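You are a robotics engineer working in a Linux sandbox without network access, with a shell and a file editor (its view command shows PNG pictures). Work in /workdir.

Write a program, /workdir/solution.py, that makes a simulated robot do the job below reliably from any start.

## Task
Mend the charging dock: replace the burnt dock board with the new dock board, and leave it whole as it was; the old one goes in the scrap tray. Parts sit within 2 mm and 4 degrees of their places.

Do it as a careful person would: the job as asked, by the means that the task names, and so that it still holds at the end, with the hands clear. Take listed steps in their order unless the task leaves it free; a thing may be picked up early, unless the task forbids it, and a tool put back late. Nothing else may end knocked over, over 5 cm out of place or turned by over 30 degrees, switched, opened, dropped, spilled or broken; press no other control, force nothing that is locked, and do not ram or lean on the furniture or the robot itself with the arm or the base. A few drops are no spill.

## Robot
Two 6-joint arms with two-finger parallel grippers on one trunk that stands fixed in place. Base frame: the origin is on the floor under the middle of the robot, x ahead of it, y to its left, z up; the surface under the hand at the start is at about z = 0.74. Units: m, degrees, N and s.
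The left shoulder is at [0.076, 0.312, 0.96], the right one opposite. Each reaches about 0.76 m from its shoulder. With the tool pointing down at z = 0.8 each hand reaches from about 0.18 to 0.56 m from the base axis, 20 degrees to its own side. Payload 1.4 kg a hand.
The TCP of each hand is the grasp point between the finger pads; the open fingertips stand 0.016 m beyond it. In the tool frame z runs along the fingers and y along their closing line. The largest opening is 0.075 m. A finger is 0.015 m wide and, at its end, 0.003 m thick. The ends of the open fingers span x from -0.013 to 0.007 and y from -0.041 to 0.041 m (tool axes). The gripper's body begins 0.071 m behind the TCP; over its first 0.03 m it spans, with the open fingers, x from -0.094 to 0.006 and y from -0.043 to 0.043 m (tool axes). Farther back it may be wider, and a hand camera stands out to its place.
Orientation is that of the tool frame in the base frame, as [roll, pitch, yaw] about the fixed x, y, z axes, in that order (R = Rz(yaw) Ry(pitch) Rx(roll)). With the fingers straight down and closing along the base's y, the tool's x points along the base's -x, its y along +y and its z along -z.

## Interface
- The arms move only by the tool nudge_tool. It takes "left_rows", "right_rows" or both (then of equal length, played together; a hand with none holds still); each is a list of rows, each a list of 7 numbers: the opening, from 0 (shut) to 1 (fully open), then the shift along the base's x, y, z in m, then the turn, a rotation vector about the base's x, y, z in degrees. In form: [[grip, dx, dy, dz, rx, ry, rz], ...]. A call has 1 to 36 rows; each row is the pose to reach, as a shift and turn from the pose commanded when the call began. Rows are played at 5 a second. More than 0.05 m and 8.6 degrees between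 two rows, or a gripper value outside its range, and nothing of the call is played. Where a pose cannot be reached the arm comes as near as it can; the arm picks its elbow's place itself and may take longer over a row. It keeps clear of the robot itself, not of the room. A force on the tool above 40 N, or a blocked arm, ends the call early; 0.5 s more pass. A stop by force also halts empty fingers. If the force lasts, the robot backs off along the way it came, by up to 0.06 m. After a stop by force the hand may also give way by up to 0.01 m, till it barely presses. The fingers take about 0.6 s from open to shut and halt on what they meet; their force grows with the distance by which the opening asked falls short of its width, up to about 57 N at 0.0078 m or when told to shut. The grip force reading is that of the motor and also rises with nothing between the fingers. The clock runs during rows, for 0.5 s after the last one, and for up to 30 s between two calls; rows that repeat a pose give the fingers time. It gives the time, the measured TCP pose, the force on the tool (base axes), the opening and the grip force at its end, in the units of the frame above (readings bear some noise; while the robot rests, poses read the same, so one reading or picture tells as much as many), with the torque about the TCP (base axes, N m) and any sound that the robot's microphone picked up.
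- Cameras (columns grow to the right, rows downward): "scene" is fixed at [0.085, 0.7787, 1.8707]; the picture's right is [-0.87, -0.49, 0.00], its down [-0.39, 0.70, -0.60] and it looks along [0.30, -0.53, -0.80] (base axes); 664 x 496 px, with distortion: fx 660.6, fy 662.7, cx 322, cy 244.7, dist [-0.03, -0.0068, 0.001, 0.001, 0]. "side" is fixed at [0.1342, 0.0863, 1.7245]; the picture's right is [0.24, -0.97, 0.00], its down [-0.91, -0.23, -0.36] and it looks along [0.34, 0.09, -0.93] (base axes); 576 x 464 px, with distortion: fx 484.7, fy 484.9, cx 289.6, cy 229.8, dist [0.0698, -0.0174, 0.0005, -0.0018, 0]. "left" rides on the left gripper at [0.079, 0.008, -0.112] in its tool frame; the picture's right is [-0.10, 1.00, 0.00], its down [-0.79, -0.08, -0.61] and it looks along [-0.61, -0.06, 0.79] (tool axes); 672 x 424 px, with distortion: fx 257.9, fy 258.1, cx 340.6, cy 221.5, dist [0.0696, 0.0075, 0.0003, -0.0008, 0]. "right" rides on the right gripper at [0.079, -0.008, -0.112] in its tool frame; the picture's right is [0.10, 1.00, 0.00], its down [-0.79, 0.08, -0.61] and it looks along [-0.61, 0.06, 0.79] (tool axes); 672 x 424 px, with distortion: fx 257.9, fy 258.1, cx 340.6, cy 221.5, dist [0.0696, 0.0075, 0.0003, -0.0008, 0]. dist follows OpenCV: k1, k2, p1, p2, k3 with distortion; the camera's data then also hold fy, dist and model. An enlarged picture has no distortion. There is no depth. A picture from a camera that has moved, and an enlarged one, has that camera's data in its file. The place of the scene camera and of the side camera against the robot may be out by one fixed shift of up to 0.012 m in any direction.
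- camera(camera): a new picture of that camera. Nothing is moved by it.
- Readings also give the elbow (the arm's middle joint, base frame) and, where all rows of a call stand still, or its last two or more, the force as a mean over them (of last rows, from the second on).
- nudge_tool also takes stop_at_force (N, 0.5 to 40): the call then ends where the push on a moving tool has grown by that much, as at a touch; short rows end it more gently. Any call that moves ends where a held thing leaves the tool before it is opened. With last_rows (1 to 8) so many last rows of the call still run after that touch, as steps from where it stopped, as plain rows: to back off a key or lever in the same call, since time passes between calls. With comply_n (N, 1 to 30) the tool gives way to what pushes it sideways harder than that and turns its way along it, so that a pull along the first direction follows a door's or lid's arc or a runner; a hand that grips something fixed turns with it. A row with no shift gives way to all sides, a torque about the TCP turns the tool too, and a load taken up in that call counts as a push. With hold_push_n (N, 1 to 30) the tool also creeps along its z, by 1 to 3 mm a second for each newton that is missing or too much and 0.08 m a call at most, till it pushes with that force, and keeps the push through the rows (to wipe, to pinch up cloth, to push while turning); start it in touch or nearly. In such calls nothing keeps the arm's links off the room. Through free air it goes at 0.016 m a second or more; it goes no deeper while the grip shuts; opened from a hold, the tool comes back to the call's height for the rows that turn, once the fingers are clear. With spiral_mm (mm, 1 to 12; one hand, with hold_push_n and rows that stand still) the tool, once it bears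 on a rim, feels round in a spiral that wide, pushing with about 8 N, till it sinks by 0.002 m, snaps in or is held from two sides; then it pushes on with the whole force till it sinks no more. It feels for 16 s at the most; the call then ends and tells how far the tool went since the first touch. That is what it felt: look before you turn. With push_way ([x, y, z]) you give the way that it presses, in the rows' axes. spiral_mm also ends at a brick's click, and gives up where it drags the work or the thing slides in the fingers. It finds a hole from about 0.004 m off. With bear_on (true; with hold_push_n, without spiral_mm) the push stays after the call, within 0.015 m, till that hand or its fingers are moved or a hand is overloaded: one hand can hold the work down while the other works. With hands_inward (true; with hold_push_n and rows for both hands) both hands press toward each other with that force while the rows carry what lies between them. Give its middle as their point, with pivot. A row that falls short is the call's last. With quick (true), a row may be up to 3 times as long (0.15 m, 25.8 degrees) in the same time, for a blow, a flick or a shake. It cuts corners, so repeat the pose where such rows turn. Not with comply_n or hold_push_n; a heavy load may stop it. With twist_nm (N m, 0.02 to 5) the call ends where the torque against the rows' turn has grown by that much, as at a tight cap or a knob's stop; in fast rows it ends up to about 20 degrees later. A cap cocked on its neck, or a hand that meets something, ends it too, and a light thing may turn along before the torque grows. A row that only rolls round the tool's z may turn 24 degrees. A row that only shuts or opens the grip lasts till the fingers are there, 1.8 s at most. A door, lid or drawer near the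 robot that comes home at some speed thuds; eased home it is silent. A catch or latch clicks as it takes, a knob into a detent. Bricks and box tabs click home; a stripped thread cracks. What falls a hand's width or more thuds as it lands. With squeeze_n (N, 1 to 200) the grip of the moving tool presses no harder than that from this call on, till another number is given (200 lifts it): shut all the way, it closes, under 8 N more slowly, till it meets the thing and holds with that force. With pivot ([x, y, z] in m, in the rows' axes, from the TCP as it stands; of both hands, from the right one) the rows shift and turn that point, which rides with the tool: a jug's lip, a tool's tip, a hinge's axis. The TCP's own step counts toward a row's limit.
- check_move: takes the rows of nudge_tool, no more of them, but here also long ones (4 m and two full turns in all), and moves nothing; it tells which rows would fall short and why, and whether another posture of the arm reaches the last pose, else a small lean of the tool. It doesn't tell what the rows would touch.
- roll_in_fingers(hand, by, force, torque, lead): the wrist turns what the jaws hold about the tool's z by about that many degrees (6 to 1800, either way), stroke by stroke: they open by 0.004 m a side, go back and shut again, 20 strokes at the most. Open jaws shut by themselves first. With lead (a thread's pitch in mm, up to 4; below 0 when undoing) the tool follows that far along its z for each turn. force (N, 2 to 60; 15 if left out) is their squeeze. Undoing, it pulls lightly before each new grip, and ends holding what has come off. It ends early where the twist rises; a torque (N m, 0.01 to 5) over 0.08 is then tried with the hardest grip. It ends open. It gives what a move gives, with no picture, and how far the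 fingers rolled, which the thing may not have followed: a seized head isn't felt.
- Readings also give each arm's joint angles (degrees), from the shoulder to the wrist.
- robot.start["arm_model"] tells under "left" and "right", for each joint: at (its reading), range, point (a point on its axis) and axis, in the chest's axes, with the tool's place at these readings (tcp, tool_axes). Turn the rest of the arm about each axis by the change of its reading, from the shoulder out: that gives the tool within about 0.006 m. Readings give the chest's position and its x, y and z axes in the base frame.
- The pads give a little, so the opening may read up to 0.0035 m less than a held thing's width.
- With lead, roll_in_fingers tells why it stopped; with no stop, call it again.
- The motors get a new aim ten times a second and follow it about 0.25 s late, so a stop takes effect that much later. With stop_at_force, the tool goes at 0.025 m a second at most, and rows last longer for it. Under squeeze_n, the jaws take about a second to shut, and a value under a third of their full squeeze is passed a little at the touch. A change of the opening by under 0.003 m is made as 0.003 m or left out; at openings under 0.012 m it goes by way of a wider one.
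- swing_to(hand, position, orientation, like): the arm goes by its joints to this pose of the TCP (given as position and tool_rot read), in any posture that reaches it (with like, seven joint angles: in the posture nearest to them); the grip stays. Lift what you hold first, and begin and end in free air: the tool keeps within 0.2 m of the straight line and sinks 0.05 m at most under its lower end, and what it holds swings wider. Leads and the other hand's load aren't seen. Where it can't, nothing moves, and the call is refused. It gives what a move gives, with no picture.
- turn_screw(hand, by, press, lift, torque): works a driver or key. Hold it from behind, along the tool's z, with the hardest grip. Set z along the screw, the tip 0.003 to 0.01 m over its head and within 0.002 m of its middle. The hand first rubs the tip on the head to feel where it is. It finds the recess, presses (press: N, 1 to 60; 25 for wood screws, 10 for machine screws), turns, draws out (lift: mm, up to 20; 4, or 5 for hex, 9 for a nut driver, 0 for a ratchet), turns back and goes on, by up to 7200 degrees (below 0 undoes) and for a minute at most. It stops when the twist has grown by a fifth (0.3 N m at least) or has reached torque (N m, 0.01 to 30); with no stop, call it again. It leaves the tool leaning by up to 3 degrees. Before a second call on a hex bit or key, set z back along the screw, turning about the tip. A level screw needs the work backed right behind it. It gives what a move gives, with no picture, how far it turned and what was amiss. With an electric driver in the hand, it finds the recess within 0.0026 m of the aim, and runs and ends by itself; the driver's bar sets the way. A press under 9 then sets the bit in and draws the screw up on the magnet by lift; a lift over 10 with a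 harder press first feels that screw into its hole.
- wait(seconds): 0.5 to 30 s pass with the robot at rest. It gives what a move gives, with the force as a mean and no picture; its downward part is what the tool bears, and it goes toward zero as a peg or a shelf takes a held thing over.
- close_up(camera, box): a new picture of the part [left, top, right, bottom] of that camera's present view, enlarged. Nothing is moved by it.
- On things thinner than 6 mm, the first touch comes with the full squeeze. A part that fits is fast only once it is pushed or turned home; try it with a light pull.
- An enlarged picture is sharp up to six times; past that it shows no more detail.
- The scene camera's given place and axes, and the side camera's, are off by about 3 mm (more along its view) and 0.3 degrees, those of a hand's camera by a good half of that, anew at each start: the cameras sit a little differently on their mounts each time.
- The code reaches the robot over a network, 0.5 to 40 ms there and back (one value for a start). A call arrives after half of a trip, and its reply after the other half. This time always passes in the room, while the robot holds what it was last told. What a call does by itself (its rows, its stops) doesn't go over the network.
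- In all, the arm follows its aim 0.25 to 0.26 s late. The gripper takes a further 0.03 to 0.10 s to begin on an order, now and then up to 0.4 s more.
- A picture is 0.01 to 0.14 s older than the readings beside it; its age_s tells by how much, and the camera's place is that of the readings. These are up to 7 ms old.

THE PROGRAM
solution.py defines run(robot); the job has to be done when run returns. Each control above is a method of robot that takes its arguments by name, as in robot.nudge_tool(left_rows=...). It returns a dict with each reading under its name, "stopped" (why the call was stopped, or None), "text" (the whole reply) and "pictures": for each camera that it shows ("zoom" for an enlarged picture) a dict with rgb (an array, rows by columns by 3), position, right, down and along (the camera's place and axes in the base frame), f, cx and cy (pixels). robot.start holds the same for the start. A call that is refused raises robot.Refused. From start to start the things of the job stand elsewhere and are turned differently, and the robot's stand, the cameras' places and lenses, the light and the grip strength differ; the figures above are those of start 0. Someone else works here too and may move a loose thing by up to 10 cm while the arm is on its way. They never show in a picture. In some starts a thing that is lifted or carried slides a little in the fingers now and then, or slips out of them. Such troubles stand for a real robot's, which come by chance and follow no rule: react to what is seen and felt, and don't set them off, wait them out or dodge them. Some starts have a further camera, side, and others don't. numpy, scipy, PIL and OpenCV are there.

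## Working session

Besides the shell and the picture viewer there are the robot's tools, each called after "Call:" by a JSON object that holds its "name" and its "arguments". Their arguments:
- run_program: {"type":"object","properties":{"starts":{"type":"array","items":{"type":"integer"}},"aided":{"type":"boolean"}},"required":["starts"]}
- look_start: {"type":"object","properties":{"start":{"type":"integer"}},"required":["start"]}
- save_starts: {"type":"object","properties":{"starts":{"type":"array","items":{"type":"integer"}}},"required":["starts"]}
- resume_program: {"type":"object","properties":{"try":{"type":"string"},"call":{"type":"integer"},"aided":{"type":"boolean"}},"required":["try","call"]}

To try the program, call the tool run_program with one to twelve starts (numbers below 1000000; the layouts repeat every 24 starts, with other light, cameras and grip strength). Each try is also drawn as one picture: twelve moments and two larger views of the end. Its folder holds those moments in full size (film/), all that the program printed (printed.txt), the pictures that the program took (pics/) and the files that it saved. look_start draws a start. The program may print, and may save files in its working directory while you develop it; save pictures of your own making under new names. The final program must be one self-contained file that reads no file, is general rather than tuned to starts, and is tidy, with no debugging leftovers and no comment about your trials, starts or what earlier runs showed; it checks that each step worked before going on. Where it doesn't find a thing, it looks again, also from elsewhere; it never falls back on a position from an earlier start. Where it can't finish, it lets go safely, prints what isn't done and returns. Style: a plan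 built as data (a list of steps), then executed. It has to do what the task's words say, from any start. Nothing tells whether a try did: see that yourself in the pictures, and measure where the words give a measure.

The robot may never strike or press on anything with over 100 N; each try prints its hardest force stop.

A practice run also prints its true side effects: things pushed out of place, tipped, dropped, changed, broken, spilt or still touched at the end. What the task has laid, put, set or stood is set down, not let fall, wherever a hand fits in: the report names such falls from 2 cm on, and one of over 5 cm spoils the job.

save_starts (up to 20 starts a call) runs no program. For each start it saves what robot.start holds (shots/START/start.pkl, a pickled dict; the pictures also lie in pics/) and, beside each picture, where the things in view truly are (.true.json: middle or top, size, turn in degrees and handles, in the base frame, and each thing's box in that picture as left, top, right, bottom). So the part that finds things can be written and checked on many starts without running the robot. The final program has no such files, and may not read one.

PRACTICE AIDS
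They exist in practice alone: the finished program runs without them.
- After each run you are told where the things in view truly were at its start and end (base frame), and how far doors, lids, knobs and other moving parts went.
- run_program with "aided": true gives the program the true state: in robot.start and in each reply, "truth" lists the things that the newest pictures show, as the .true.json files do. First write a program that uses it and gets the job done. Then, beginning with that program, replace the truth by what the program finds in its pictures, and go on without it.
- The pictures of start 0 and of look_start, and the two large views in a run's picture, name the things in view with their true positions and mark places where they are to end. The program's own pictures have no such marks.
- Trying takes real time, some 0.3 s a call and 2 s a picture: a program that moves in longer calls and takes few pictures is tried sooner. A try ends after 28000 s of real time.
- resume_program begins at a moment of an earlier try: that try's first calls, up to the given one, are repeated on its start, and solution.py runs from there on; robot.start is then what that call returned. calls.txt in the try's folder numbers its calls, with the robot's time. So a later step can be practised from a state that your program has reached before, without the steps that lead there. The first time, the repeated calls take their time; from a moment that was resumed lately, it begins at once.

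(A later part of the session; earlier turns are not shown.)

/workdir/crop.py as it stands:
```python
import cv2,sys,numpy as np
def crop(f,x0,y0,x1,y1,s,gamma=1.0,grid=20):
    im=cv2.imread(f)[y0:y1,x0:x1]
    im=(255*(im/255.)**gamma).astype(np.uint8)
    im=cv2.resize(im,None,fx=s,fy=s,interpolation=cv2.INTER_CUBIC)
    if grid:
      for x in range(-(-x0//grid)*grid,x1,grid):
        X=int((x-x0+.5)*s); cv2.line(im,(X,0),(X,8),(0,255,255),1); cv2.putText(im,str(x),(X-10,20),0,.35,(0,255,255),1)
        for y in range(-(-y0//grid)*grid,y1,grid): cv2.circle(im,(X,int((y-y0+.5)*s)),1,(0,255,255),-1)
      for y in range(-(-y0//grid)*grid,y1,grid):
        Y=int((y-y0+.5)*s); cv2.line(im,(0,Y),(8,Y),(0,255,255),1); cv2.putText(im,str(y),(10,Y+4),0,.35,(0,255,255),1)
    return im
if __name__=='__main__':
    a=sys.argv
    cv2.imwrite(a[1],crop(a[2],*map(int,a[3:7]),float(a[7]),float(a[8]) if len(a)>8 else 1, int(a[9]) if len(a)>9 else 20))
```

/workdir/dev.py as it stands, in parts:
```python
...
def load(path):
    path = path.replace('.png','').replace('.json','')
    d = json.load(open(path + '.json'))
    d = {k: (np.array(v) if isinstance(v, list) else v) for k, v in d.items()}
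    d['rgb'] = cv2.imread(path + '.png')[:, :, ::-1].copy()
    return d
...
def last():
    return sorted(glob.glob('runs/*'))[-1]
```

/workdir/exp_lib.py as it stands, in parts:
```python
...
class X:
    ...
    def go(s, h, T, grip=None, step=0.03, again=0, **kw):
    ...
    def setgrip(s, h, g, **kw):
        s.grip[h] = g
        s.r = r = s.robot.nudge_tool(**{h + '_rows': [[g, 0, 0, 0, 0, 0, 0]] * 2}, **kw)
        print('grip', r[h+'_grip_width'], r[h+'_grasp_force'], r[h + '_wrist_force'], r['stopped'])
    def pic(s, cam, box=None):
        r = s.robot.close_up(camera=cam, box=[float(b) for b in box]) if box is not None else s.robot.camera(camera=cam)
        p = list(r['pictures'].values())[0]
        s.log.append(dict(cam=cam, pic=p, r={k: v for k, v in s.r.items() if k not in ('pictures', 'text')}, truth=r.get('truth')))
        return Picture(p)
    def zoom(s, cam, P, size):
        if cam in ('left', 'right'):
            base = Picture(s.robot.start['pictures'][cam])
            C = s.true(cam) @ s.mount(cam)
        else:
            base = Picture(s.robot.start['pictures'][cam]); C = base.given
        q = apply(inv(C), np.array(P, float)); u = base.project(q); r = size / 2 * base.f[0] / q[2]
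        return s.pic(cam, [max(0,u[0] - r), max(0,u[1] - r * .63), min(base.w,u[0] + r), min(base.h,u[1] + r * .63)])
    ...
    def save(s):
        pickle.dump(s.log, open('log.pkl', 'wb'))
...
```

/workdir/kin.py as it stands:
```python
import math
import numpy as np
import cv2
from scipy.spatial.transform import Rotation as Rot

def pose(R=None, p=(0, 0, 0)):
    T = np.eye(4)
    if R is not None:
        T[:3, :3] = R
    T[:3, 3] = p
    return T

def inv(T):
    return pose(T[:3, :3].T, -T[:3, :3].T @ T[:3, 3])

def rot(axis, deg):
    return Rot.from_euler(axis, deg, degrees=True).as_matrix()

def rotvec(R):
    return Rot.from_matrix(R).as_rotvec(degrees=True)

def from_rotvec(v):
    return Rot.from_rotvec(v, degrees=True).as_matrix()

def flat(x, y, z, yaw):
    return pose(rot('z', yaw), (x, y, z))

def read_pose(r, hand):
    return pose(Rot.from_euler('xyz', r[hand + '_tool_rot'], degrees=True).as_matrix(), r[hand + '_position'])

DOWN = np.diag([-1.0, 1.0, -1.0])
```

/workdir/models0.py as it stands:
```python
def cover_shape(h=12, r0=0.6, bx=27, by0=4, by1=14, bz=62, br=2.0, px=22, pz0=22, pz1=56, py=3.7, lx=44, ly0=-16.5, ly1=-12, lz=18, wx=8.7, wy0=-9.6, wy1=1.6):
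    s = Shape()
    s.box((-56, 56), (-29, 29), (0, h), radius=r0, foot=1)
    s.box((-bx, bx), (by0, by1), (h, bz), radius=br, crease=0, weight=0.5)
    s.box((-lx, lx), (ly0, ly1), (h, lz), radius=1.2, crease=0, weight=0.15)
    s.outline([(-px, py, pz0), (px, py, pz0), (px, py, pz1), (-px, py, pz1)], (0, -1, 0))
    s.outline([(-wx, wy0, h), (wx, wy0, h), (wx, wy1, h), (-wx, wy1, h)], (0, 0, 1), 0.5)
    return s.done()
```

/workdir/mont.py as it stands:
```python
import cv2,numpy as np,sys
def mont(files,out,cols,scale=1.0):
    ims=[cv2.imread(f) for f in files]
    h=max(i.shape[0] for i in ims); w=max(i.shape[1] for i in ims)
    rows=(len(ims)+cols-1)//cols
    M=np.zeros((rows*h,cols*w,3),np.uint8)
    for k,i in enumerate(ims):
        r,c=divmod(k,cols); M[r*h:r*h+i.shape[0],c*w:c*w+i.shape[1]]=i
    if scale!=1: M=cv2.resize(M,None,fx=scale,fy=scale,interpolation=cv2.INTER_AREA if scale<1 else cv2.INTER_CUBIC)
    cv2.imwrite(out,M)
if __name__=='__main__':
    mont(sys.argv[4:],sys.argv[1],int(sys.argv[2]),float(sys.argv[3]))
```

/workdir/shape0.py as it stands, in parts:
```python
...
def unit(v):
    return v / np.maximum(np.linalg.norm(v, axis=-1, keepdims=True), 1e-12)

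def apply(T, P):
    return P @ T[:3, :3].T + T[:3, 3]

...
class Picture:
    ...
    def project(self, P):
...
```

View /workdir/v/m.png

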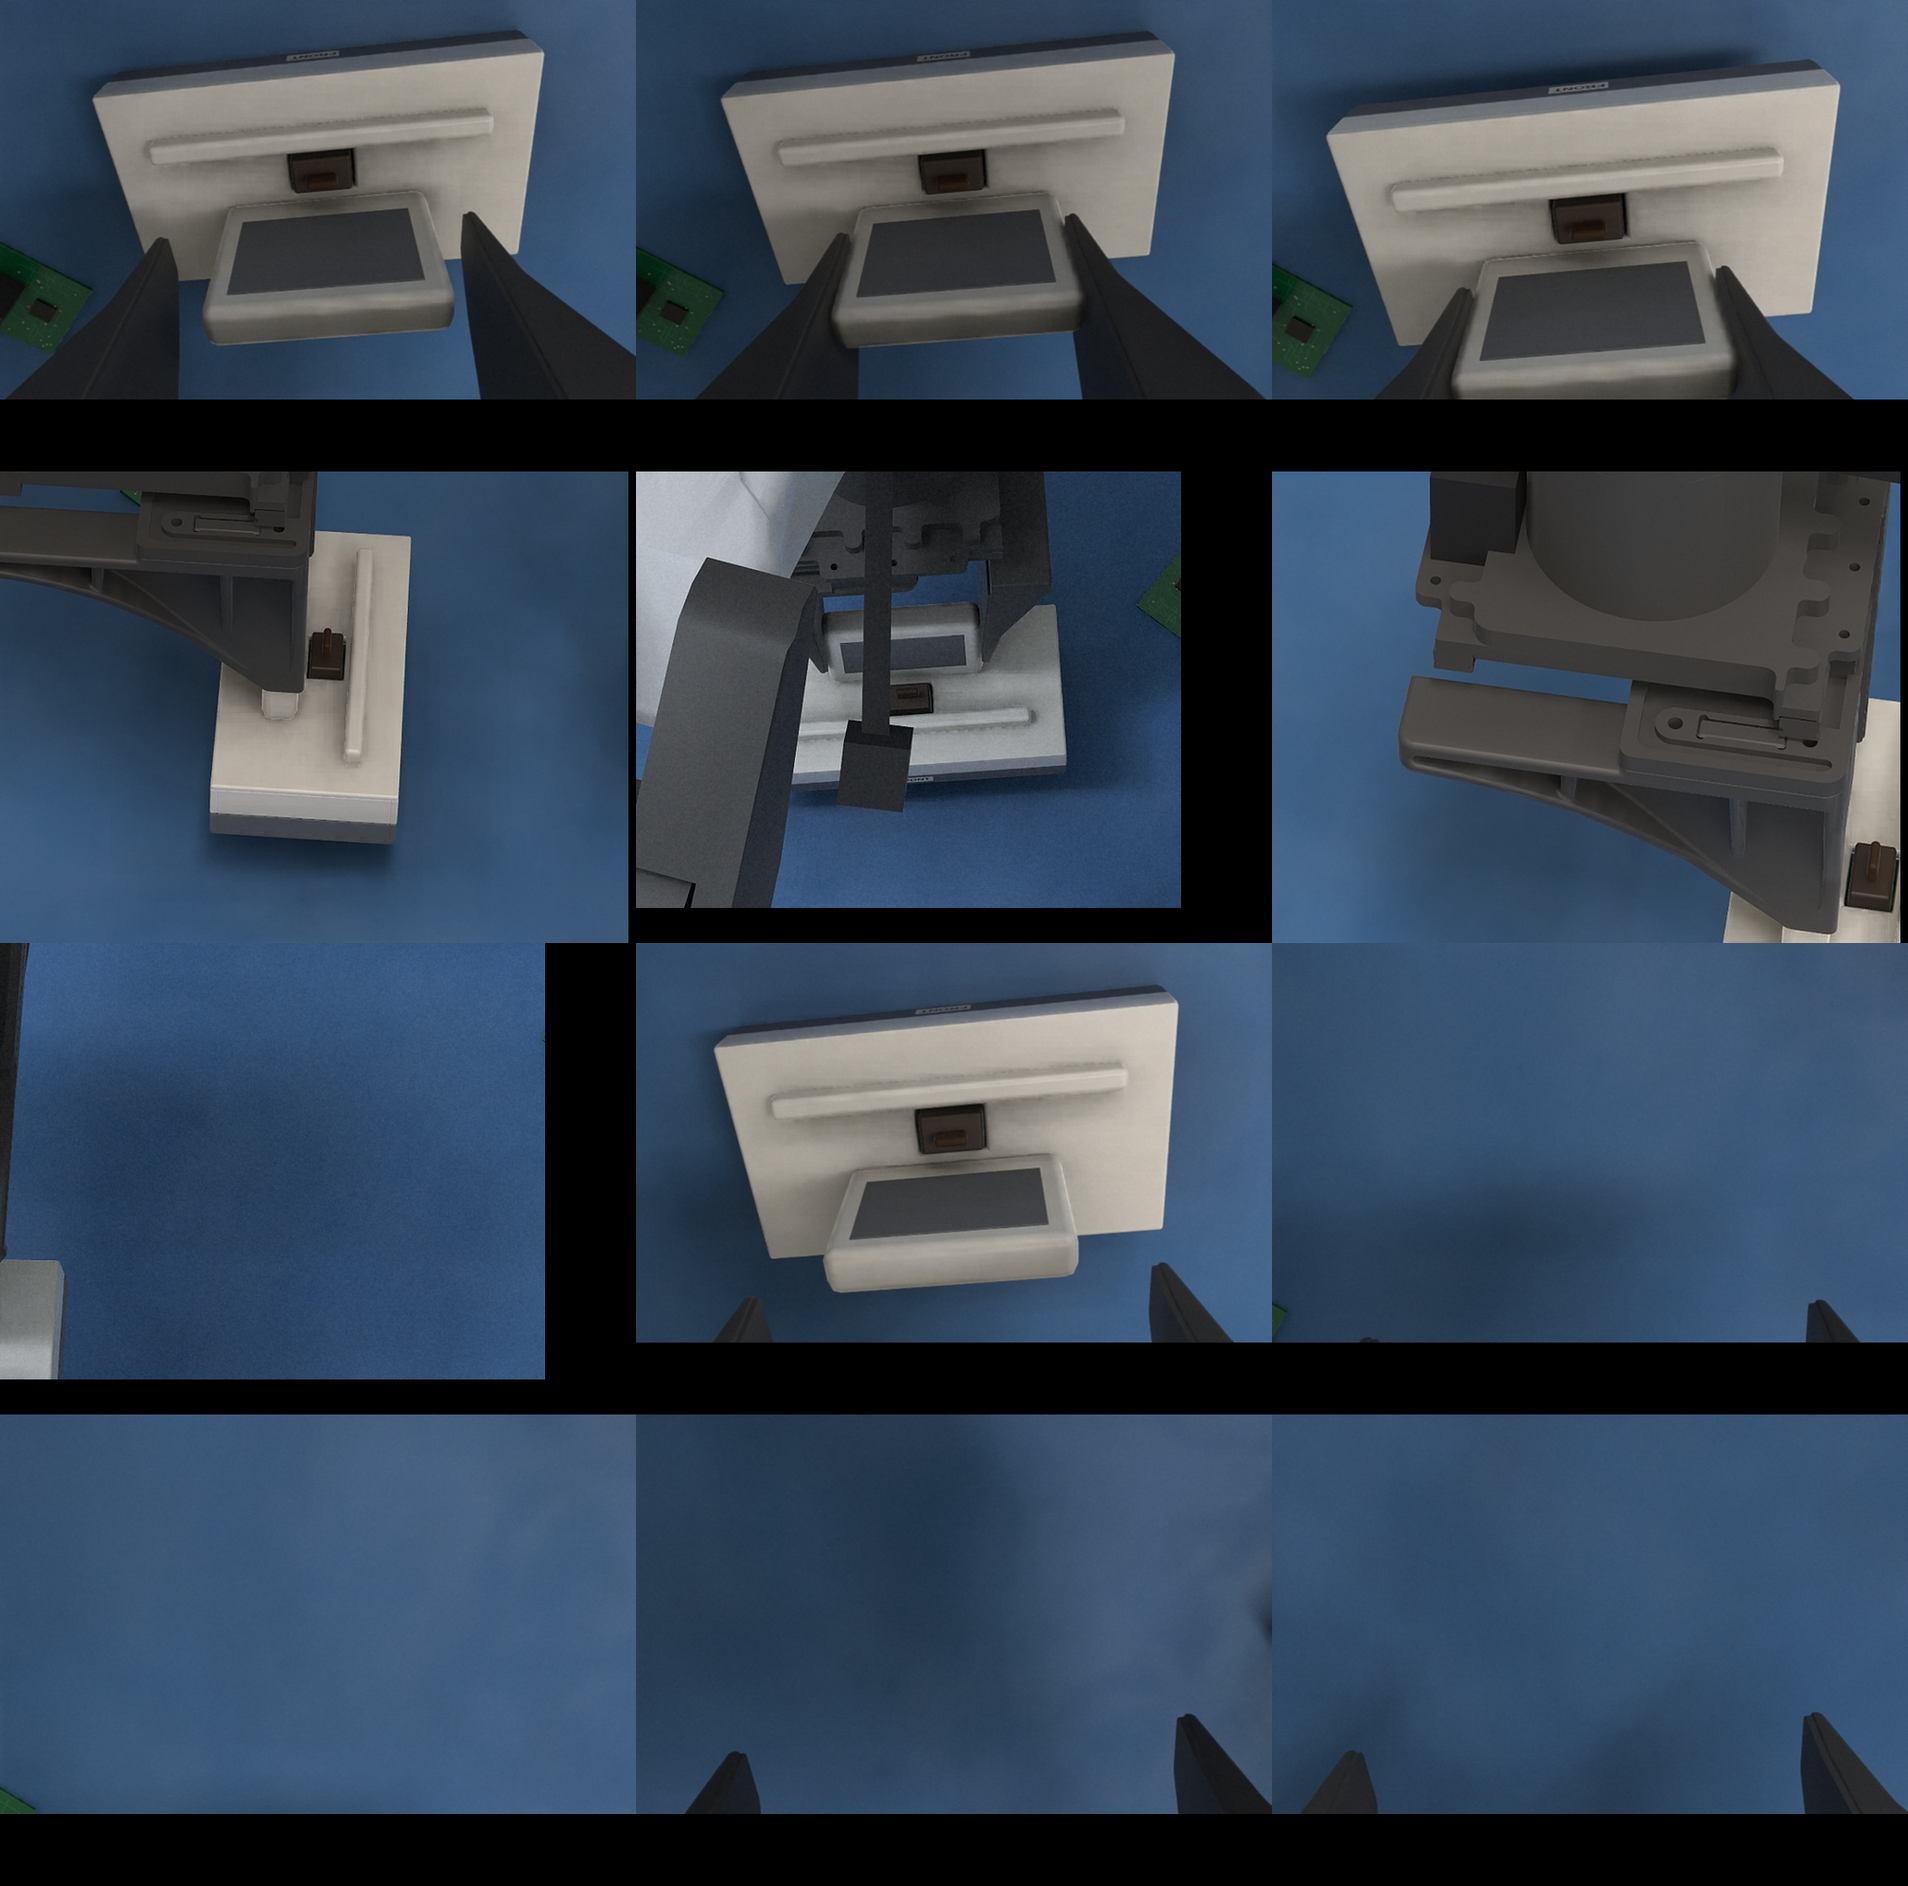

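```bash
cd /workdir; cat > exp3.py <<'E'
def run(robot):
    x = X(robot); h = 'left'
    x.go('right', pose(DOWN, (0.25, -0.3, 1.0)))
    x.go(h, pose(rot('z',-17)@rot('y', -35) @ DOWN, (0.58, 0.36, 0.97)))
    x.pic(h)
    for b in ([200,20,340,108],[260,20,400,108],[320,20,460,108],[200,100,480,276],[100,0,580,300]): x.pic(h,b)
    def ramp(T, n):
        x.go(h, T@pose(), 0, again=1)
        r0 = read_pose(x.r, h)
        for i in range(n):
            x.r = r = robot.nudge_tool(left_rows=[[0,0,0,-0.004,0,0,0]]+[[0,0,0,-0.004,0,0,0]]*2)
            c = read_pose(r, h)
            print(4*(i+1), (c[:3,3]-r0[:3,3])*1000, rotvec(c[:3,:3]@r0[:3,:3].T), r['left_wrist_force'], r['left_ft_torque'], r['left_joint angles'], r['stopped'])
            if r['stopped'] or r['left_wrist_force'][2]>27: break
        x.zoom('scene', c[:3,3], .2)
        x.r=robot.nudge_tool(left_rows=[[0,0,0,0.02*k,0,0,0] for k in (1,2,3,4,5)])
    x.go(h, pose(DOWN, (0.4, 0.3, 0.85)), 0)
    ramp(pose(DOWN, (0.4, 0.3, 0.764)), 14)
    x.go(h, pose(rot('y', -45) @ DOWN, (0.42, 0.29, 0.85)), 0)
    ramp(pose(rot('y', -45) @ DOWN, (0.42, 0.29, 0.764)), 18)
    x.go(h, pose(rot('x', -30) @ DOWN, (0.4, 0.3, 0.85)), 0)
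    ramp(pose(rot('x', -30) @ DOWN, (0.4, 0.3, 0.764)), 18)
    x.save()
E
cat kin.py shape0.py models0.py exp_lib.py exp3.py > solution.py
```

```text
(no output)
```

Call:
{"name": "run_program", "arguments": {"starts": [13]}}

```text
start 13: the program ran to its end; ended at 61 s after 58 calls; force stops 0; side effects: none; picture: runs/006_start13/film.png
truly, at the start (base frame, m): dock base middle [0.441, 0.189, 0.75], turned -84.0 degrees; new dock board middle [0.494, 0.071, 0.754], turned -127.0 degrees; dock cover middle [0.441, 0.189, 0.781], turned -84.0 degrees; burnt dock board middle [0.441, 0.189, 0.759], turned -84.0 degrees; dock scrap top [0.525, -0.12, 0.744], turned -93.0 degrees; rubber stamp middle [0.325, 0.15, 0.779], turned -86.0 degrees; board rest middle [0.505, 0.37, 0.747], turned -86.0 degrees; scrap tray middle [0.525, -0.12, 0.754], turned -93.0 degrees
truly, at the end (base frame, m): dock base middle [0.441, 0.189, 0.75], turned -84.0 degrees; new dock board middle [0.494, 0.071, 0.754], turned -127.0 degrees; dock cover middle [0.441, 0.189, 0.781], turned -84.0 degrees; burnt dock board middle [0.441, 0.189, 0.759], turned -84.0 degrees; dock scrap top [0.525, -0.12, 0.744], turned -93.0 degrees; board rest middle [0.505, 0.37, 0.747], turned -86.0 degrees; rubber stamp middle [0.325, 0.15, 0.779], turned -86.0 degrees; leaflet middle [0.763, 0.255, 0.873], turned -107.0 degrees; scrap tray middle [0.525, -0.12, 0.754], turned -93.0 degrees
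0.6  4. ] [ 0.6 -0.5  0.2] F [-2.5, -1.2, -0.4] 0.0 39.1 None []
go left 4 err [2.  1.4 1.6] [-0.1 -0.1  0.2] F [0.2, -0.4, 0.9] 0.0 39.8 None []
go left 1 err [-1.   0.1 -1.1] [-0.2  0.1  0.1] F [0.3, -0.1, -0.1] 0.0 40.0 None []
4 [-0.1  0.2 -3.5] [0. 0. 0.] [0.1, -0.4, 0.2] [0.03, 0.01, -0.02] [-12.4, 46.4, 0.0, 98.4, 42.3, 60.6, -14.1] None
8 [ 0.   0.3 -7.9] [ 0.  -0.1  0. ] [-0.5, -0.6, -0.1] [0.0, -0.02, 0.0] [-12.4, 47.0, 0.0, 98.6, 41.6, 60.6, -14.1] None
12 [  0.    0.  -10.1] [ 0.  -0.1  0. ] [-1.1, 0.9, 1.7] [0.04, -0.02, 0.0] [-12.3, 47.3, 0.0, 98.6, 41.2, 60.6, -14.1] None
16 [  0.2   0.2 -10.5] [0. 0. 0.] [-0.4, 0.7, 3.3] [0.03, -0.04, -0.01] [-12.4, 47.4, 0.0, 98.4, 41.2, 60.6, -14.1] None
20 [  0.6   0.3 -11.1] [-0.1 -0.   0.1] [-0.5, 1.1, 4.2] [-0.03, 0.02, 0.01] [-12.4, 47.6, 0.0, 98.3, 41.2, 60.5, -14.1] None
24 [  0.8  -0.1 -11.6] [-0.4 -0.1  0.2] [-1.3, 1.5, 5.7] [-0.04, -0.04, -0.03] [-12.5, 47.7, 0.0, 98.4, 41.1, 60.1, -14.1] None
28 [  1.2  -0.2 -12.1] [-1.   0.3  0.5] [0.4, 2.3, 8.0] [-0.01, -0.01, -0.02] [-12.7, 48.3, 0.0, 97.7, 41.7, 59.6, -14.1] None
32 [  1.1  -0.1 -12.6] [-1.1  0.3  0.5] [-1.3, 2.4, 9.1] [0.0, -0.01, -0.03] [-12.7, 48.4, 0.0, 97.7, 41.6, 59.6, -14.1] None
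36 [  0.9   0.2 -13.2] [-1.5  0.4  0.7] [-1.3, 3.2, 11.6] [0.04, -0.06, 0.0] [-12.9, 48.6, 0.0, 97.6, 41.7, 59.2, -14.1] None
40 [  0.8   0.3 -13.6] [-1.7  0.6  0.8] [-0.7, 2.8, 12.1] [0.06, -0.06, 0.0] [-13.0, 48.8, 0.0, 97.4, 41.8, 59.0, -14.1] None
44 [  0.8   0.3 -13.9] [-2.2  0.9  1.1] [-1.6, 4.0, 13.5] [-0.03, -0.04, -0.02] [-13.2, 49.2, 0.0, 97.1, 42.2, 58.6, -14.1] None
48 [  0.7   0.4 -14.4] [-2.5  1.   1.3] [-1.4, 5.0, 15.5] [0.01, -0.05, -0.03] [-13.4, 49.5, 0.0, 96.9, 42.3, 58.3, -14.2] None
52 [  0.5   0.4 -15.3] [-2.9  1.3  1.5] [-0.9, 5.8, 16.2] [-0.01, -0.04, 0.02] [-13.6, 49.8, 0.0, 96.7, 42.5, 58.0, -14.2] None
56 [  0.4   0.5 -15.7] [-3.2  1.4  1.8] [-1.9, 5.2, 17.5] [-0.03, -0.05, -0.02] [-13.7, 50.1, 0.0, 96.5, 42.7, 57.7, -14.0] None
60 [  0.5   0.6 -15.9] [-3.7  1.7  2.2] [-0.7, 6.3, 20.5] [0.01, -0.06, 0.02] [-13.9, 50.5, 0.0, 96.2, 43.0, 57.3, -14.0] None
64 [  0.6   0.6 -16.3] [-3.7  2.1  2.2] [-2.2, 6.3, 20.5] [-0.02, -0.04, -0.02] [-13.9, 50.8, 0.0, 95.7, 43.5, 57.3, -14.0] None
68 [  0.6   0.9 -16.8] [-4.4  2.5  2.7] [-1.0, 8.4, 22.6] [-0.04, -0.07, 0.0] [-14.2, 51.2, 0.0, 95.4, 43.7, 56.8, -13.7] None
72 [  0.6   0.9 -17.3] [-4.4  2.6  2.8] [-2.2, 9.8, 24.3] [-0.04, -0.05, -0.02] [-14.2, 51.3, 0.0, 95.4, 43.7, 56.8, -13.6] None
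```

```bash
cd /workdir; d=$(ls -d runs/* | tail -1); head -c 2000 $d/printed.txt; python3 mont.py v/m.png 3 0.9 $(ls $d/pics/*.png | grep -v 000_ | tail -12)
```

```text
go right 8 err [ 0.4 -0.3  0.1] [-0.7 -0.4 -0.1] F [0.1, 0.4, 0.2] 0.075 0.0 None []
go left 10 err [-2.1 -1.8  1. ] [0.1 0.1 0.1] F [-1.7, -1.5, -0.8] 0.075 0.0 None []
go left 8 err [ 3.5  3.1 -0.5] [-0.2 -0.3 -0.2] F [1.5, 0.2, -0.2] 0.0 39.7 None []
go left 3 err [ 1.5 -0.8  2.7] [-0.1 -0.2 -0.2] F [-1.6, -1.0, 0.7] 0.0 39.5 None []
go left 1 err [-1.4  0.  -0.8] [-0.   0.2  0.1] F [-0.8, 0.4, 0.2] 0.0 39.6 None []
4 [ 0.1  0.1 -4.1] [0. 0. 0.] [0.2, -0.8, 0.7] [-0.03, 0.04, -0.02] [0.0, 40.3, 0.0, 103.5, 36.4, 90.0, 0.1] None
8 [-1.3 -0.2 -7.9] [-0.   0.2  0.1] [-0.1, -0.1, -0.2] [0.0, 0.01, 0.01] [0.0, 40.7, 0.0, 103.9, 35.8, 90.0, 0.2] None
12 [-0.6 -0.1 -9. ] [-0.   0.1  0.1] [-1.0, 0.6, 2.2] [-0.03, -0.02, 0.01] [0.0, 40.8, 0.0, 103.9, 35.6, 90.0, 0.2] None
16 [-0.4 -0.1 -9.4] [ 0. -0. -0.] [-0.9, -0.3, 4.3] [0.0, -0.02, 0.0] [0.0, 40.9, 0.0, 103.9, 35.5, 90.0, 0.2] None
20 [-0.5 -0.4 -9.7] [ 0. -0. -0.] [-0.4, -0.5, 7.1] [-0.05, 0.0, -0.04] [0.0, 40.9, 0.0, 103.9, 35.4, 90.0, 0.2] None
24 [ -0.5  -0.2 -10.1] [0.  0.  0.1] [-0.6, 0.1, 9.3] [-0.01, -0.04, -0.01] [0.0, 41.0, 0.0, 103.9, 35.3, 90.0, 0.2] None
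28 [ -0.4   0.2 -10.6] [0.  0.  0.1] [-1.5, 0.4, 10.3] [-0.02, -0.06, 0.01] [0.0, 41.1, 0.0, 103.9, 35.3, 90.0, 0.2] None
32 [ -0.3   0.1 -11. ] [-0.   0.2  0.1] [-0.8, 0.8, 12.8] [-0.02, -0.03, 0.0] [0.0, 41.3, 0.0, 103.7, 35.4, 90.0, 0.2] None
36 [ -0.4   0.2 -11.4] [-0.   0.4  0.1] [-1.6, -0.6, 14.4] [0.01, -0.05, 0.02] [0.0, 41.5, 0.0, 103.4, 35.7, 90.0, 0.1] None
40 [ -0.4  -0.1 -11.9] [-0.   0.5 -0. ] [-1.3, 0.6, 16.5] [-0.03, -0.08, 0.01] [0.0, 41.6, 0.0, 103.3, 35.7, 90.0, 0.2] None
44 [ -0.2   0.  -12.2] [ 0.1  0.6 -0. ] [-2.2, 0.5, 18.6] [0.01, -0.11, -0.02] [0.0, 41.8, 0.0, 103.1, 35.9, 90.1, 0.2] None
48 [ -0.2   0.  -12.6] [ 0.1  0.8 -0. ] [-1.8, -0.3, 21.4] [0.02, -0.06, 0.02] [0.0, 42.0, 0.0, 102.9, 36.1, 90.1, 0.2] None
52 [ -0.2   0.  -12.9] [ 0.1  1.  -0. ] [-1.0, 0.4, 23.4] [-0.02, -0.08, 0.0] [0.0, 42.3, 0.0, 102.6, 36.4, 90.1, 0.1] No
```

View /workdir/v/m.png

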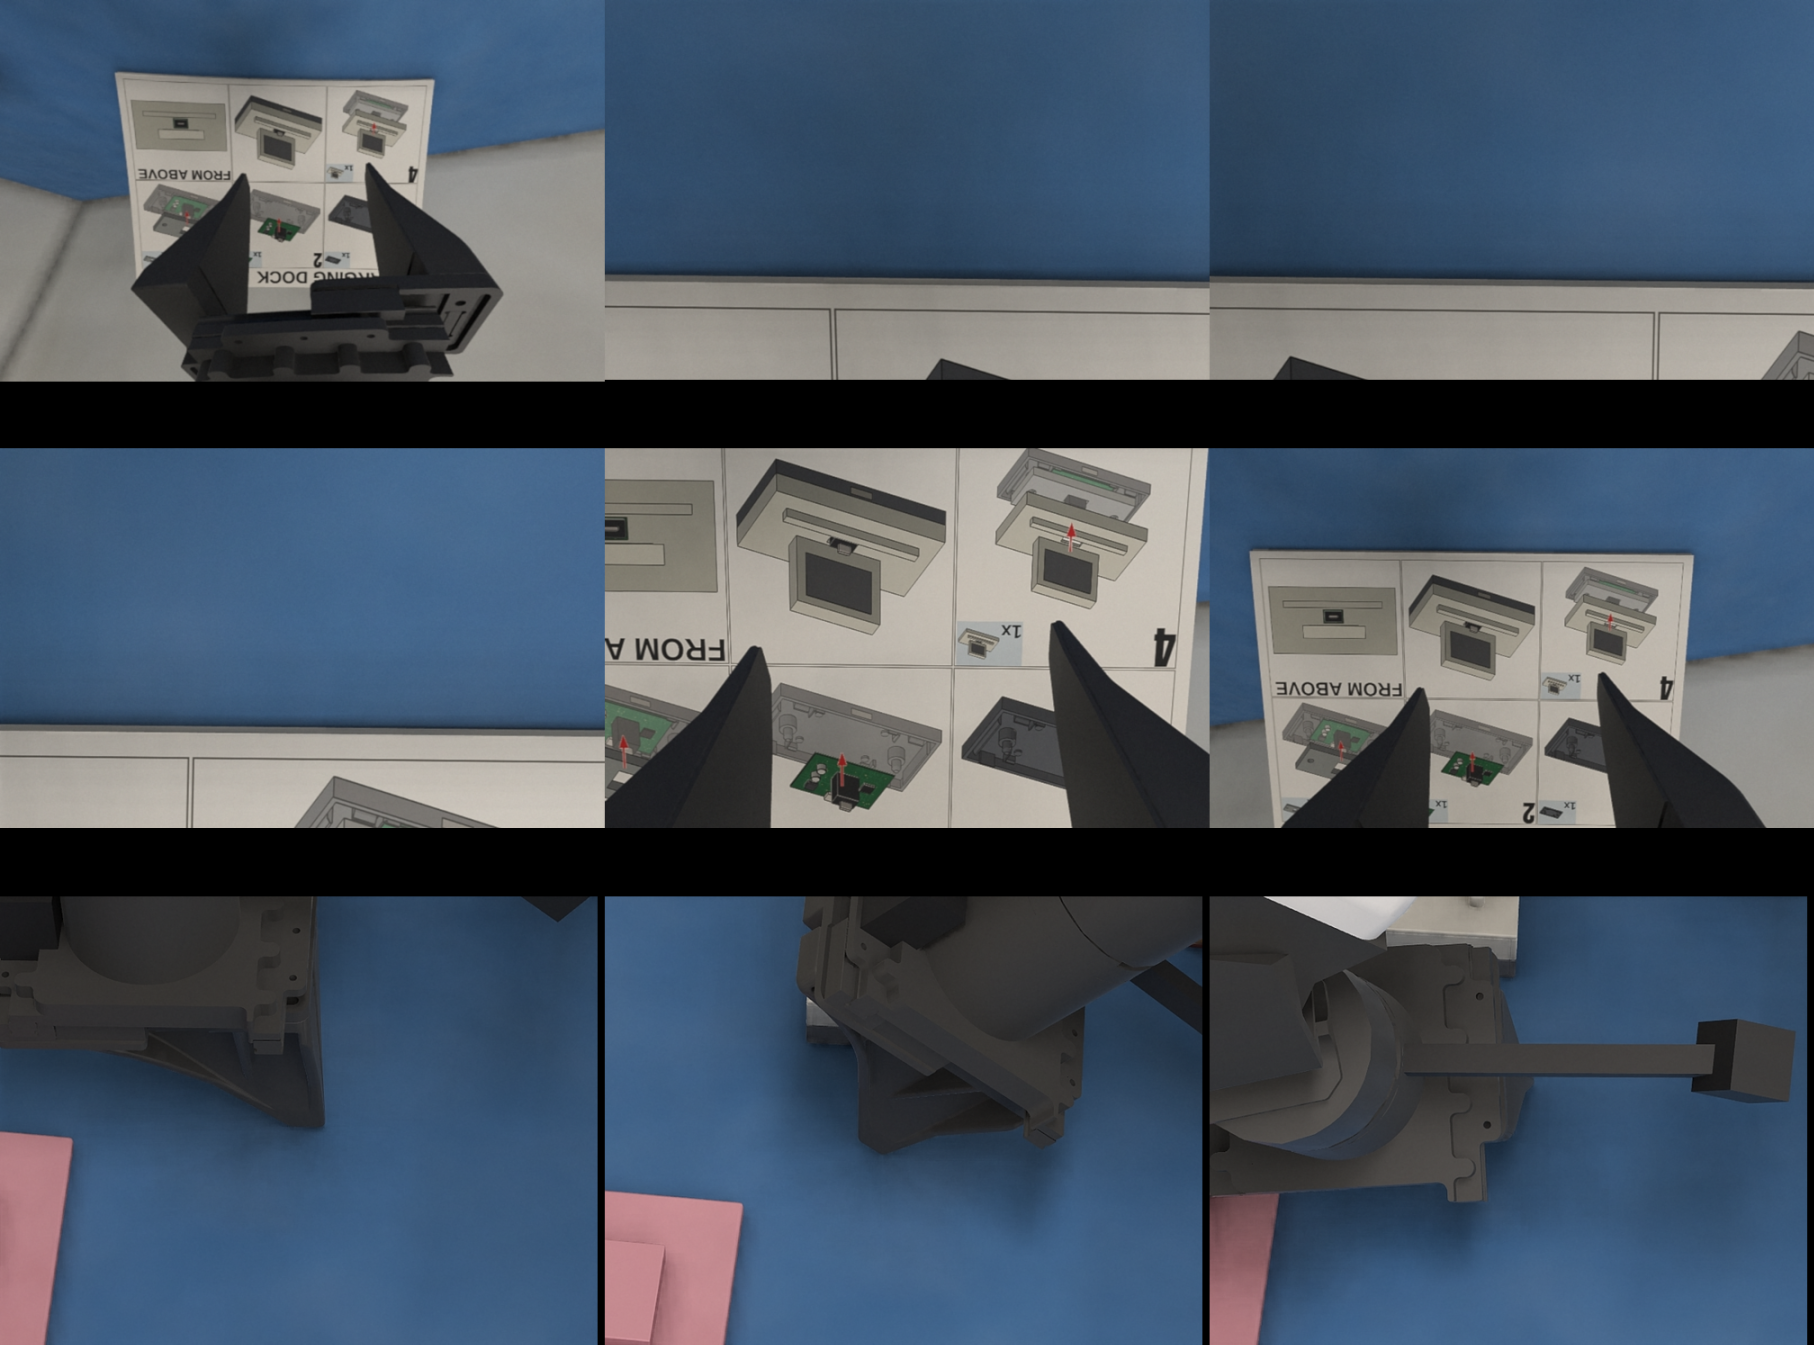

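```bash
cd /workdir; sed -n '17,42p' runs/006_start13/printed.txt | cut -c1-150 | awk 'NR%2==0'; python3 crop.py v/a.png runs/003_start0/pics/003_zoom.png 40 140 400 420 2.6 0.9 0; python3 crop.py v/b.png runs/003_start0/pics/002_zoom.png 50 100 350 330 3.1 0.55 0;  python3 mont.py v/m.png 2 1 v/a.png v/b.png
```

```text
52 [ -0.2   0.  -12.9] [ 0.1  1.  -0. ] [-1.0, 0.4, 23.4] [-0.02, -0.08, 0.0] [0.0, 42.3, 0.0, 102.6, 36.4, 90.1, 0.1] None
go left 7 err [2.1 1.2 2.6] [ 0.1 -0.2  0.2] F [0.3, 0.8, 1.1] 0.0 39.5 None []
go left 1 err [ 2.5 -0.1  4.3] [ 0.  -1.2 -0. ] F [-3.7, 0.4, 6.6] 0.0 39.9 None []
8 [-0.2  0.  -1.5] [-0.  -0.1 -0. ] [-12.3, 1.2, 21.7] [0.03, 0.22, 0.03] [2.2, 24.5, 0.0, 148.4, -39.2, 91.6, 1.5] None
go left 8 err [ 1.4 -0.6  4. ] [ 0.6 -0.5  0.2] F [-2.5, -1.2, -0.4] 0.0 39.1 None []
go left 1 err [-1.   0.1 -1.1] [-0.2  0.1  0.1] F [0.3, -0.1, -0.1] 0.0 40.0 None []
8 [ 0.   0.3 -7.9] [ 0.  -0.1  0. ] [-0.5, -0.6, -0.1] [0.0, -0.02, 0.0] [-12.4, 47.0, 0.0, 98.6, 41.6, 60.6, -14.1] None
16 [  0.2   0.2 -10.5] [0. 0. 0.] [-0.4, 0.7, 3.3] [0.03, -0.04, -0.01] [-12.4, 47.4, 0.0, 98.4, 41.2, 60.6, -14.1] None
24 [  0.8  -0.1 -11.6] [-0.4 -0.1  0.2] [-1.3, 1.5, 5.7] [-0.04, -0.04, -0.03] [-12.5, 47.7, 0.0, 98.4, 41.1, 60.1, -14.1] None
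32 [  1.1  -0.1 -12.6] [-1.1  0.3  0.5] [-1.3, 2.4, 9.1] [0.0, -0.01, -0.03] [-12.7, 48.4, 0.0, 97.7, 41.6, 59.6, -14.1] None
40 [  0.8   0.3 -13.6] [-1.7  0.6  0.8] [-0.7, 2.8, 12.1] [0.06, -0.06, 0.0] [-13.0, 48.8, 0.0, 97.4, 41.8, 59.0, -14.1] None
48 [  0.7   0.4 -14.4] [-2.5  1.   1.3] [-1.4, 5.0, 15.5] [0.01, -0.05, -0.03] [-13.4, 49.5, 0.0, 96.9, 42.3, 58.3, -14.2] None
56 [  0.4   0.5 -15.7] [-3.2  1.4  1.8] [-1.9, 5.2, 17.5] [-0.03, -0.05, -0.02] [-13.7, 50.1, 0.0, 96.5, 42.7, 57.7, -14.0] None
```

View /workdir/v/m.png

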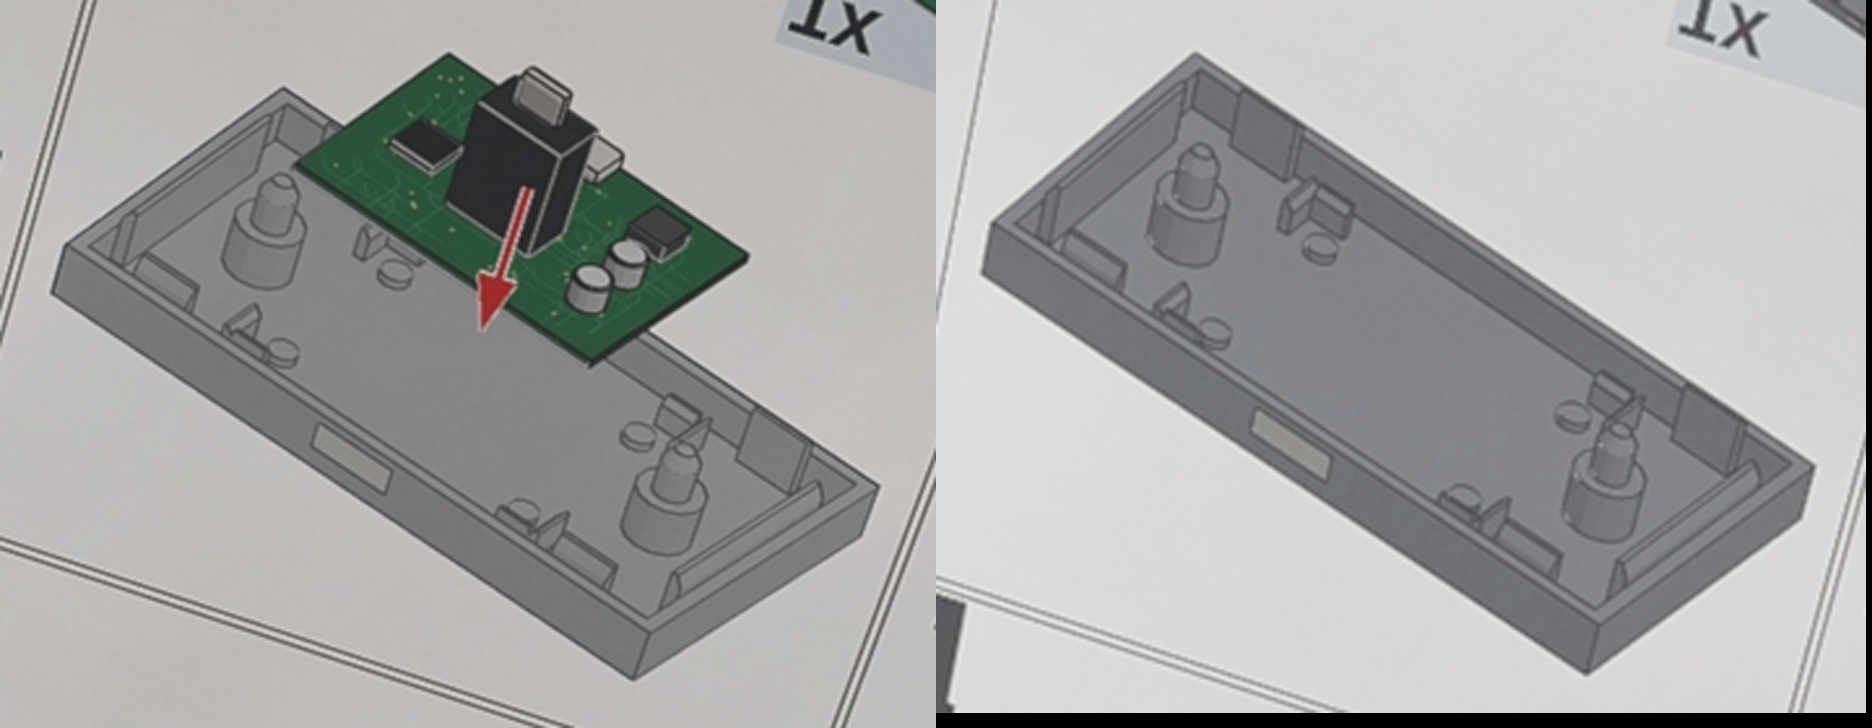

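```bash
cd /workdir; cat > arm.py <<'E'

class Arm:
    """Kinematics of one arm; joint angles in radians, without the unused third joint."""

    def __init__(self, start, hand):
        model = start['arm_model'][hand]
        chest = pose(np.array(start['chest axes'], float).T, start['chest position'])
        used = [0, 1, 3, 4, 5, 6]
        self.at = np.radians(np.array(model['at'])[used])
        self.limits = np.radians(np.array(model['range'])[used])
        self.axes = unit(np.array(model['axis'])[used] @ chest[:3, :3].T)
        self.points = apply(chest, np.array(model['point'])[used])
        self.home = chest @ pose(Rot.from_matrix(np.array(model['tool_axes']).T).as_matrix(), model['tcp'])
        self.shoulder = self.points[0]
        side = self.axes[1]
        out = np.cross(side, (0, 0, 1))
        a, b = self.axes[4], self.axes[5]
        s = np.linalg.lstsq(np.stack([a, -b], 1), self.points[5] - self.points[4], rcond=None)[0]
        wrist = self.points[5] + s[1] * b
        self.wrist_in_tool = apply(inv(self.home), wrist)
        plane = [complex((p - self.shoulder) @ out, p[2]) for p in (*self.points[1:4], wrist)]
        self.root, self.links = plane[0], np.diff(plane)
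        self.heading = math.atan2(out[1], out[0])
        self.frame = np.stack([side, a, np.cross(side, a)], 1)

    def frames(self, q):
        """The motion of each link from the model's posture."""
        T, out = np.eye(4), []
        for axis, point, turn in zip(self.axes, self.points, q - self.at):
            R = cv2.Rodrigues(axis * turn)[0]
            T = T @ pose(R, point - R @ point)
            out.append(T)
        return out

    def forward(self, q):
        return self.frames(q)[-1] @ self.home

    def joints(self, q):
        """Axes and points of the joints, and the tool's pose."""
        frames = self.frames(q)
        return (np.array([T[:3, :3] @ a for T, a in zip(frames, self.axes)]),
                np.array([apply(T, p) for T, p in zip(frames, self.points)]), frames[-1] @ self.home)

    def jacobian(self, q):
        axes, points, T = self.joints(q)
        return np.vstack([np.cross(axes, T[:3, 3] - points).T, axes.T])

    def solve(self, T):
        """Joint angles (elbow up) for a pose of the tool and their least distance to a limit, in degrees."""
        w = apply(T, self.wrist_in_tool) - self.shoulder
        swing = math.atan2(w[1], w[0]) - self.heading
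        R = cv2.Rodrigues(np.array([0, 0, -swing]))[0] @ T[:3, :3] @ self.home[:3, :3].T
        x, y, z = self.frame.T @ R @ self.axes[5]
        x0, _, z0 = self.frame.T @ self.axes[5]
        sign = math.copysign(1, z0)
        bend = sign * (math.asin(np.clip(x, -1, 1)) - math.asin(x0))
        pitch = math.atan2(-y * sign, z * sign)
        rest = (cv2.Rodrigues(self.axes[1] * pitch)[0] @ cv2.Rodrigues(self.axes[4] * bend)[0]).T @ R
        roll = float(cv2.Rodrigues(rest)[0].ravel() @ self.axes[5])
        span = complex(math.hypot(w[0], w[1]), w[2] + self.shoulder[2]) - self.root - self.links[2] * np.exp(-1j * pitch)
        l1, l2 = abs(self.links[0]), abs(self.links[1])
        c = (abs(span) ** 2 - l1 ** 2 - l2 ** 2) / (2 * l1 * l2)
        fold = math.acos(np.clip(c, -1, 1))
        upper = np.angle(span) + math.atan2(l2 * math.sin(fold), l1 + l2 * math.cos(fold))
        a1, a2 = np.angle(self.links[0]) - upper, np.angle(self.links[1]) - upper + fold
        q = self.at + (swing * self.axes[0, 2], a1, a2 - a1, pitch - a2, bend, roll)
        middle = self.limits.mean(1)
        q = middle + (q - middle + math.pi) % (2 * math.pi) - math.pi
        room = np.degrees(np.minimum(q - self.limits[:, 0], self.limits[:, 1] - q)).min()
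        return q, min(room, math.degrees(fold) - 12 if abs(c) < 1 else -12 - 100 * (abs(c) - 1))
E
python3 - <<'E'
from dev import *
exec(open('shape0.py').read()); exec(open('arm.py').read())
np.set_printoptions(precision=1,suppress=True)
st=pickle.load(open('shots/13/start.pkl','rb'))
rng=np.random.default_rng(0)
for h in ('left','right'):
    a=Arm(st,h); print(a.wrist_in_tool*1000,np.abs(a.links)*1000)
    for i in range(4):
        q=np.radians([0,40,80,20,90,0]+rng.uniform(-1,1,6)*[40,30,30,50,50,100])
        q2,room=a.solve(a.forward(q)); print(np.degrees(q2-q),room)
a=Arm(st,'left')
print(a.forward(np.radians([13.5, 41.9, 72.2, 65.6, 90.0, 19.5]))[:3,3]*1000, np.degrees(a.solve(pose(rot('x',-30)@DOWN,(.4,.3,.7605)))[0]))
print(np.degrees(a.solve(pose(DOWN,(.526,.19,.8)))[0]), np.degrees(a.solve(pose(DOWN,(.545,.3,.8)))[0]))
for c in ('scene','side'): print(st['pictures'][c]['position'])
E
```

```text
[ -44.    -0.  -166.3] [264.  252.3  74. ]
[ 0.  0. -0.  0.  0. -0.] 26.698120133316564
[ 0.  0.  0. -0. -0.  0.] 18.54935982487836
[ 0.  0. -0. -0.  0. -0.] 51.67994229279672
[ 0.  0. -0.  0.  0. -0.] 25.94383344378761
[ -44.     0.  -166.2] [264.  252.3  74.1]
[ 0.  0. -0.  0. -0.  0.] 19.912469363916905
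[ 0.  0. -0.  0.  0.  0.] 32.34137017965316
[ 0. -0. -0.  0.  0.  0.] 54.63118201061336
[ 0.  0.  0. -0.  0.  0.] 28.973844143720655
[449.8 191.2 870.8] [-12.2  46.2  98.3  42.4  60.8 -14. ]
[12.2 70.8 34.4 74.8 90.  12.2] [-0.  77.2 21.5 81.2 90.   0. ]
[0.3 1.  1.7]
[0.  0.1 2. ]
```

```bash
cd /workdir; cat > exp4.py <<'E'
def run(robot):
    x = X(robot); h = 'left'; arm = Arm(robot.start, h)
    x.go('right', pose(DOWN, (0.25, -0.3, 1.0)))
    p = np.array([0.53, 0.40, 0.95]); cam = robot.start['pictures']['scene']['position']
    v = unit(p - (0.06,0,0) - cam); z = unit(np.array([1., 0, 0]) - v[0] * v)
    for name in ('y', 'x'):
        if name == 'y': y = -v; R = np.stack([np.cross(y, z), y, z], 1)
        else: R = np.stack([v, np.cross(z, v), z], 1)
        T = pose(R, p); print(arm.solve(T))
        x.go(h, T, 1, again=1)
        x.zoom('scene', apply(T, np.array([-0.02, 0, -0.1])), .42)
        x.zoom('scene', apply(T, np.array([-0.03, 0, -0.04])), .22)
        x.pic(h)
        x.setgrip(h, 0.5); x.pic(h)
        x.setgrip(h, 0)
        x.zoom('scene', apply(T, np.array([-0.03, 0, -0.04])), .22)
        x.pic(h)
    x.save()
E
cat kin.py shape0.py arm.py models0.py exp_lib.py exp4.py > solution.py
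```

```text
(no output)
```

Call:
{"name": "run_program", "arguments": {"starts": [13]}}

```text
start 13: the program ran to its end; ended at 16 s after 21 calls; force stops 0; side effects: none; picture: runs/007_start13/film.png
truly, at the start (base frame, m): dock base middle [0.441, 0.189, 0.75], turned -84.0 degrees; new dock board middle [0.494, 0.071, 0.754], turned -127.0 degrees; dock cover middle [0.441, 0.189, 0.781], turned -84.0 degrees; burnt dock board middle [0.441, 0.189, 0.759], turned -84.0 degrees; dock scrap top [0.525, -0.12, 0.744], turned -93.0 degrees; rubber stamp middle [0.325, 0.15, 0.779], turned -86.0 degrees; board rest middle [0.505, 0.37, 0.747], turned -86.0 degrees; scrap tray middle [0.525, -0.12, 0.754], turned -93.0 degrees
truly, at the end (base frame, m): dock base middle [0.441, 0.189, 0.75], turned -84.0 degrees; new dock board middle [0.494, 0.071, 0.754], turned -127.0 degrees; steel weight middle [0.441, 0.189, 0.755], turned -84.0 degrees; dock cover middle [0.441, 0.189, 0.781], turned -84.0 degrees; burnt dock board middle [0.441, 0.189, 0.759], turned -84.0 degrees; dock scrap top [0.525, -0.12, 0.744], turned -93.0 degrees; board rest middle [0.505, 0.37, 0.747], turned -86.0 degrees; leaflet middle [0.763, 0.255, 0.873], turned -107.0 degrees; rubber stamp middle [0.325, 0.15, 0.779], turned -86.0 degrees; scrap tray middle [0.525, -0.12, 0.754], turned -93.0 degrees
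go right 8 err [ 0.4 -0.3  0.1] [-0.7 -0.4 -0.1] F [0.1, 0.4, 0.2] 0.075 0.0 None []
(array([-0.2,  0.5,  2.5, -1.6,  1.5, -0.9]), np.float64(-1.9726508025798322))
go left 15 err [-2.6 -2.8  2.4] [-0.6  0.8  0.2] F [-0.3, -1.2, 1.3] 0.075 0.0 None []
go left 1 err [1.  0.6 2.3] [-0.3  0.7  0.3] F [-1.2, -0.8, 0.0] 0.075 0.1 None []
grip 0.038 0.0 [-0.4, 0.4, -0.1] None
grip 0.0 40.3 [-0.3, 0.8, 0.3] None
(array([-0.4,  0.5,  2.5, -1.5,  1.3,  0.7]), np.float64(0.7062204160752364))
go left 13 err [-0.9  0.1 -1.7] [0.2 0.2 0.8] F [0.5, -0.7, -1.5] 0.075 0.1 None []
go left 1 err [ 0.4  1.  -1.1] [-0.1 -0.2 -0.1] F [-1.1, -0.4, 0.5] 0.075 0.0 None []
grip 0.038 0.1 [-0.4, -0.3, 0.3] None
grip 0.0 40.0 [0.6, 0.0, 0.0] None
```

```bash
cd /workdir; cat > t2.py <<'E'
from dev import *
exec(open('shape0.py').read())
log=pickle.load(open(last()+'/log.pkl','rb')); ims=[]
for e in log:
    if e['cam']!='scene': continue
    pic=Picture(e['pic']); T=inv(pic.given)@read_pose(e['r'],'left')
    eye=inv(T)[:3,3]; ax=1 if abs(eye[1])>abs(eye[0]) else 0
    big=pic.f[0]<2200
    s=2 if big else 3.5
    a=np.arange(-150,150,1/s) if big else (np.arange(-125,45,1/s) if ax==1 else np.arange(-85,85,1/s)); b=np.arange(-260,40,1/s) if big else np.arange(-135,35,1/s)
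    A,B=np.meshgrid(a,b); P=np.zeros(A.shape+(3,)); P[...,1-ax]=A/1000; P[...,2]=B/1000
    im=cv2.remap((255*(pic.rgb[:,:,::-1]/255.)**.6).astype(np.uint8),pic.project(apply(T,P)).astype(np.float32),None,cv2.INTER_LINEAR)
    g=50 if big else 20
    for u in range(-200,200,g):
        for v in range(-300,100,g): cv2.circle(im,(int((u-a[0])*s),int((v-b[0])*s)),2,(0,255,255) if u or v else (0,0,255),-1)
        cv2.putText(im,str(u),(int((u-a[0])*s)-10,12),0,.4,(0,255,255),1)
    for v in range(-300,100,g): cv2.putText(im,str(v),(2,int((v-b[0])*s)),0,.4,(0,255,255),1)
    cv2.imwrite(f'v/g{len(ims)}.png',im); ims.append(im)
E
python3 t2.py; python3 mont.py v/m.png 3 1 v/g[0-5].png
```

```text
(no output)
```

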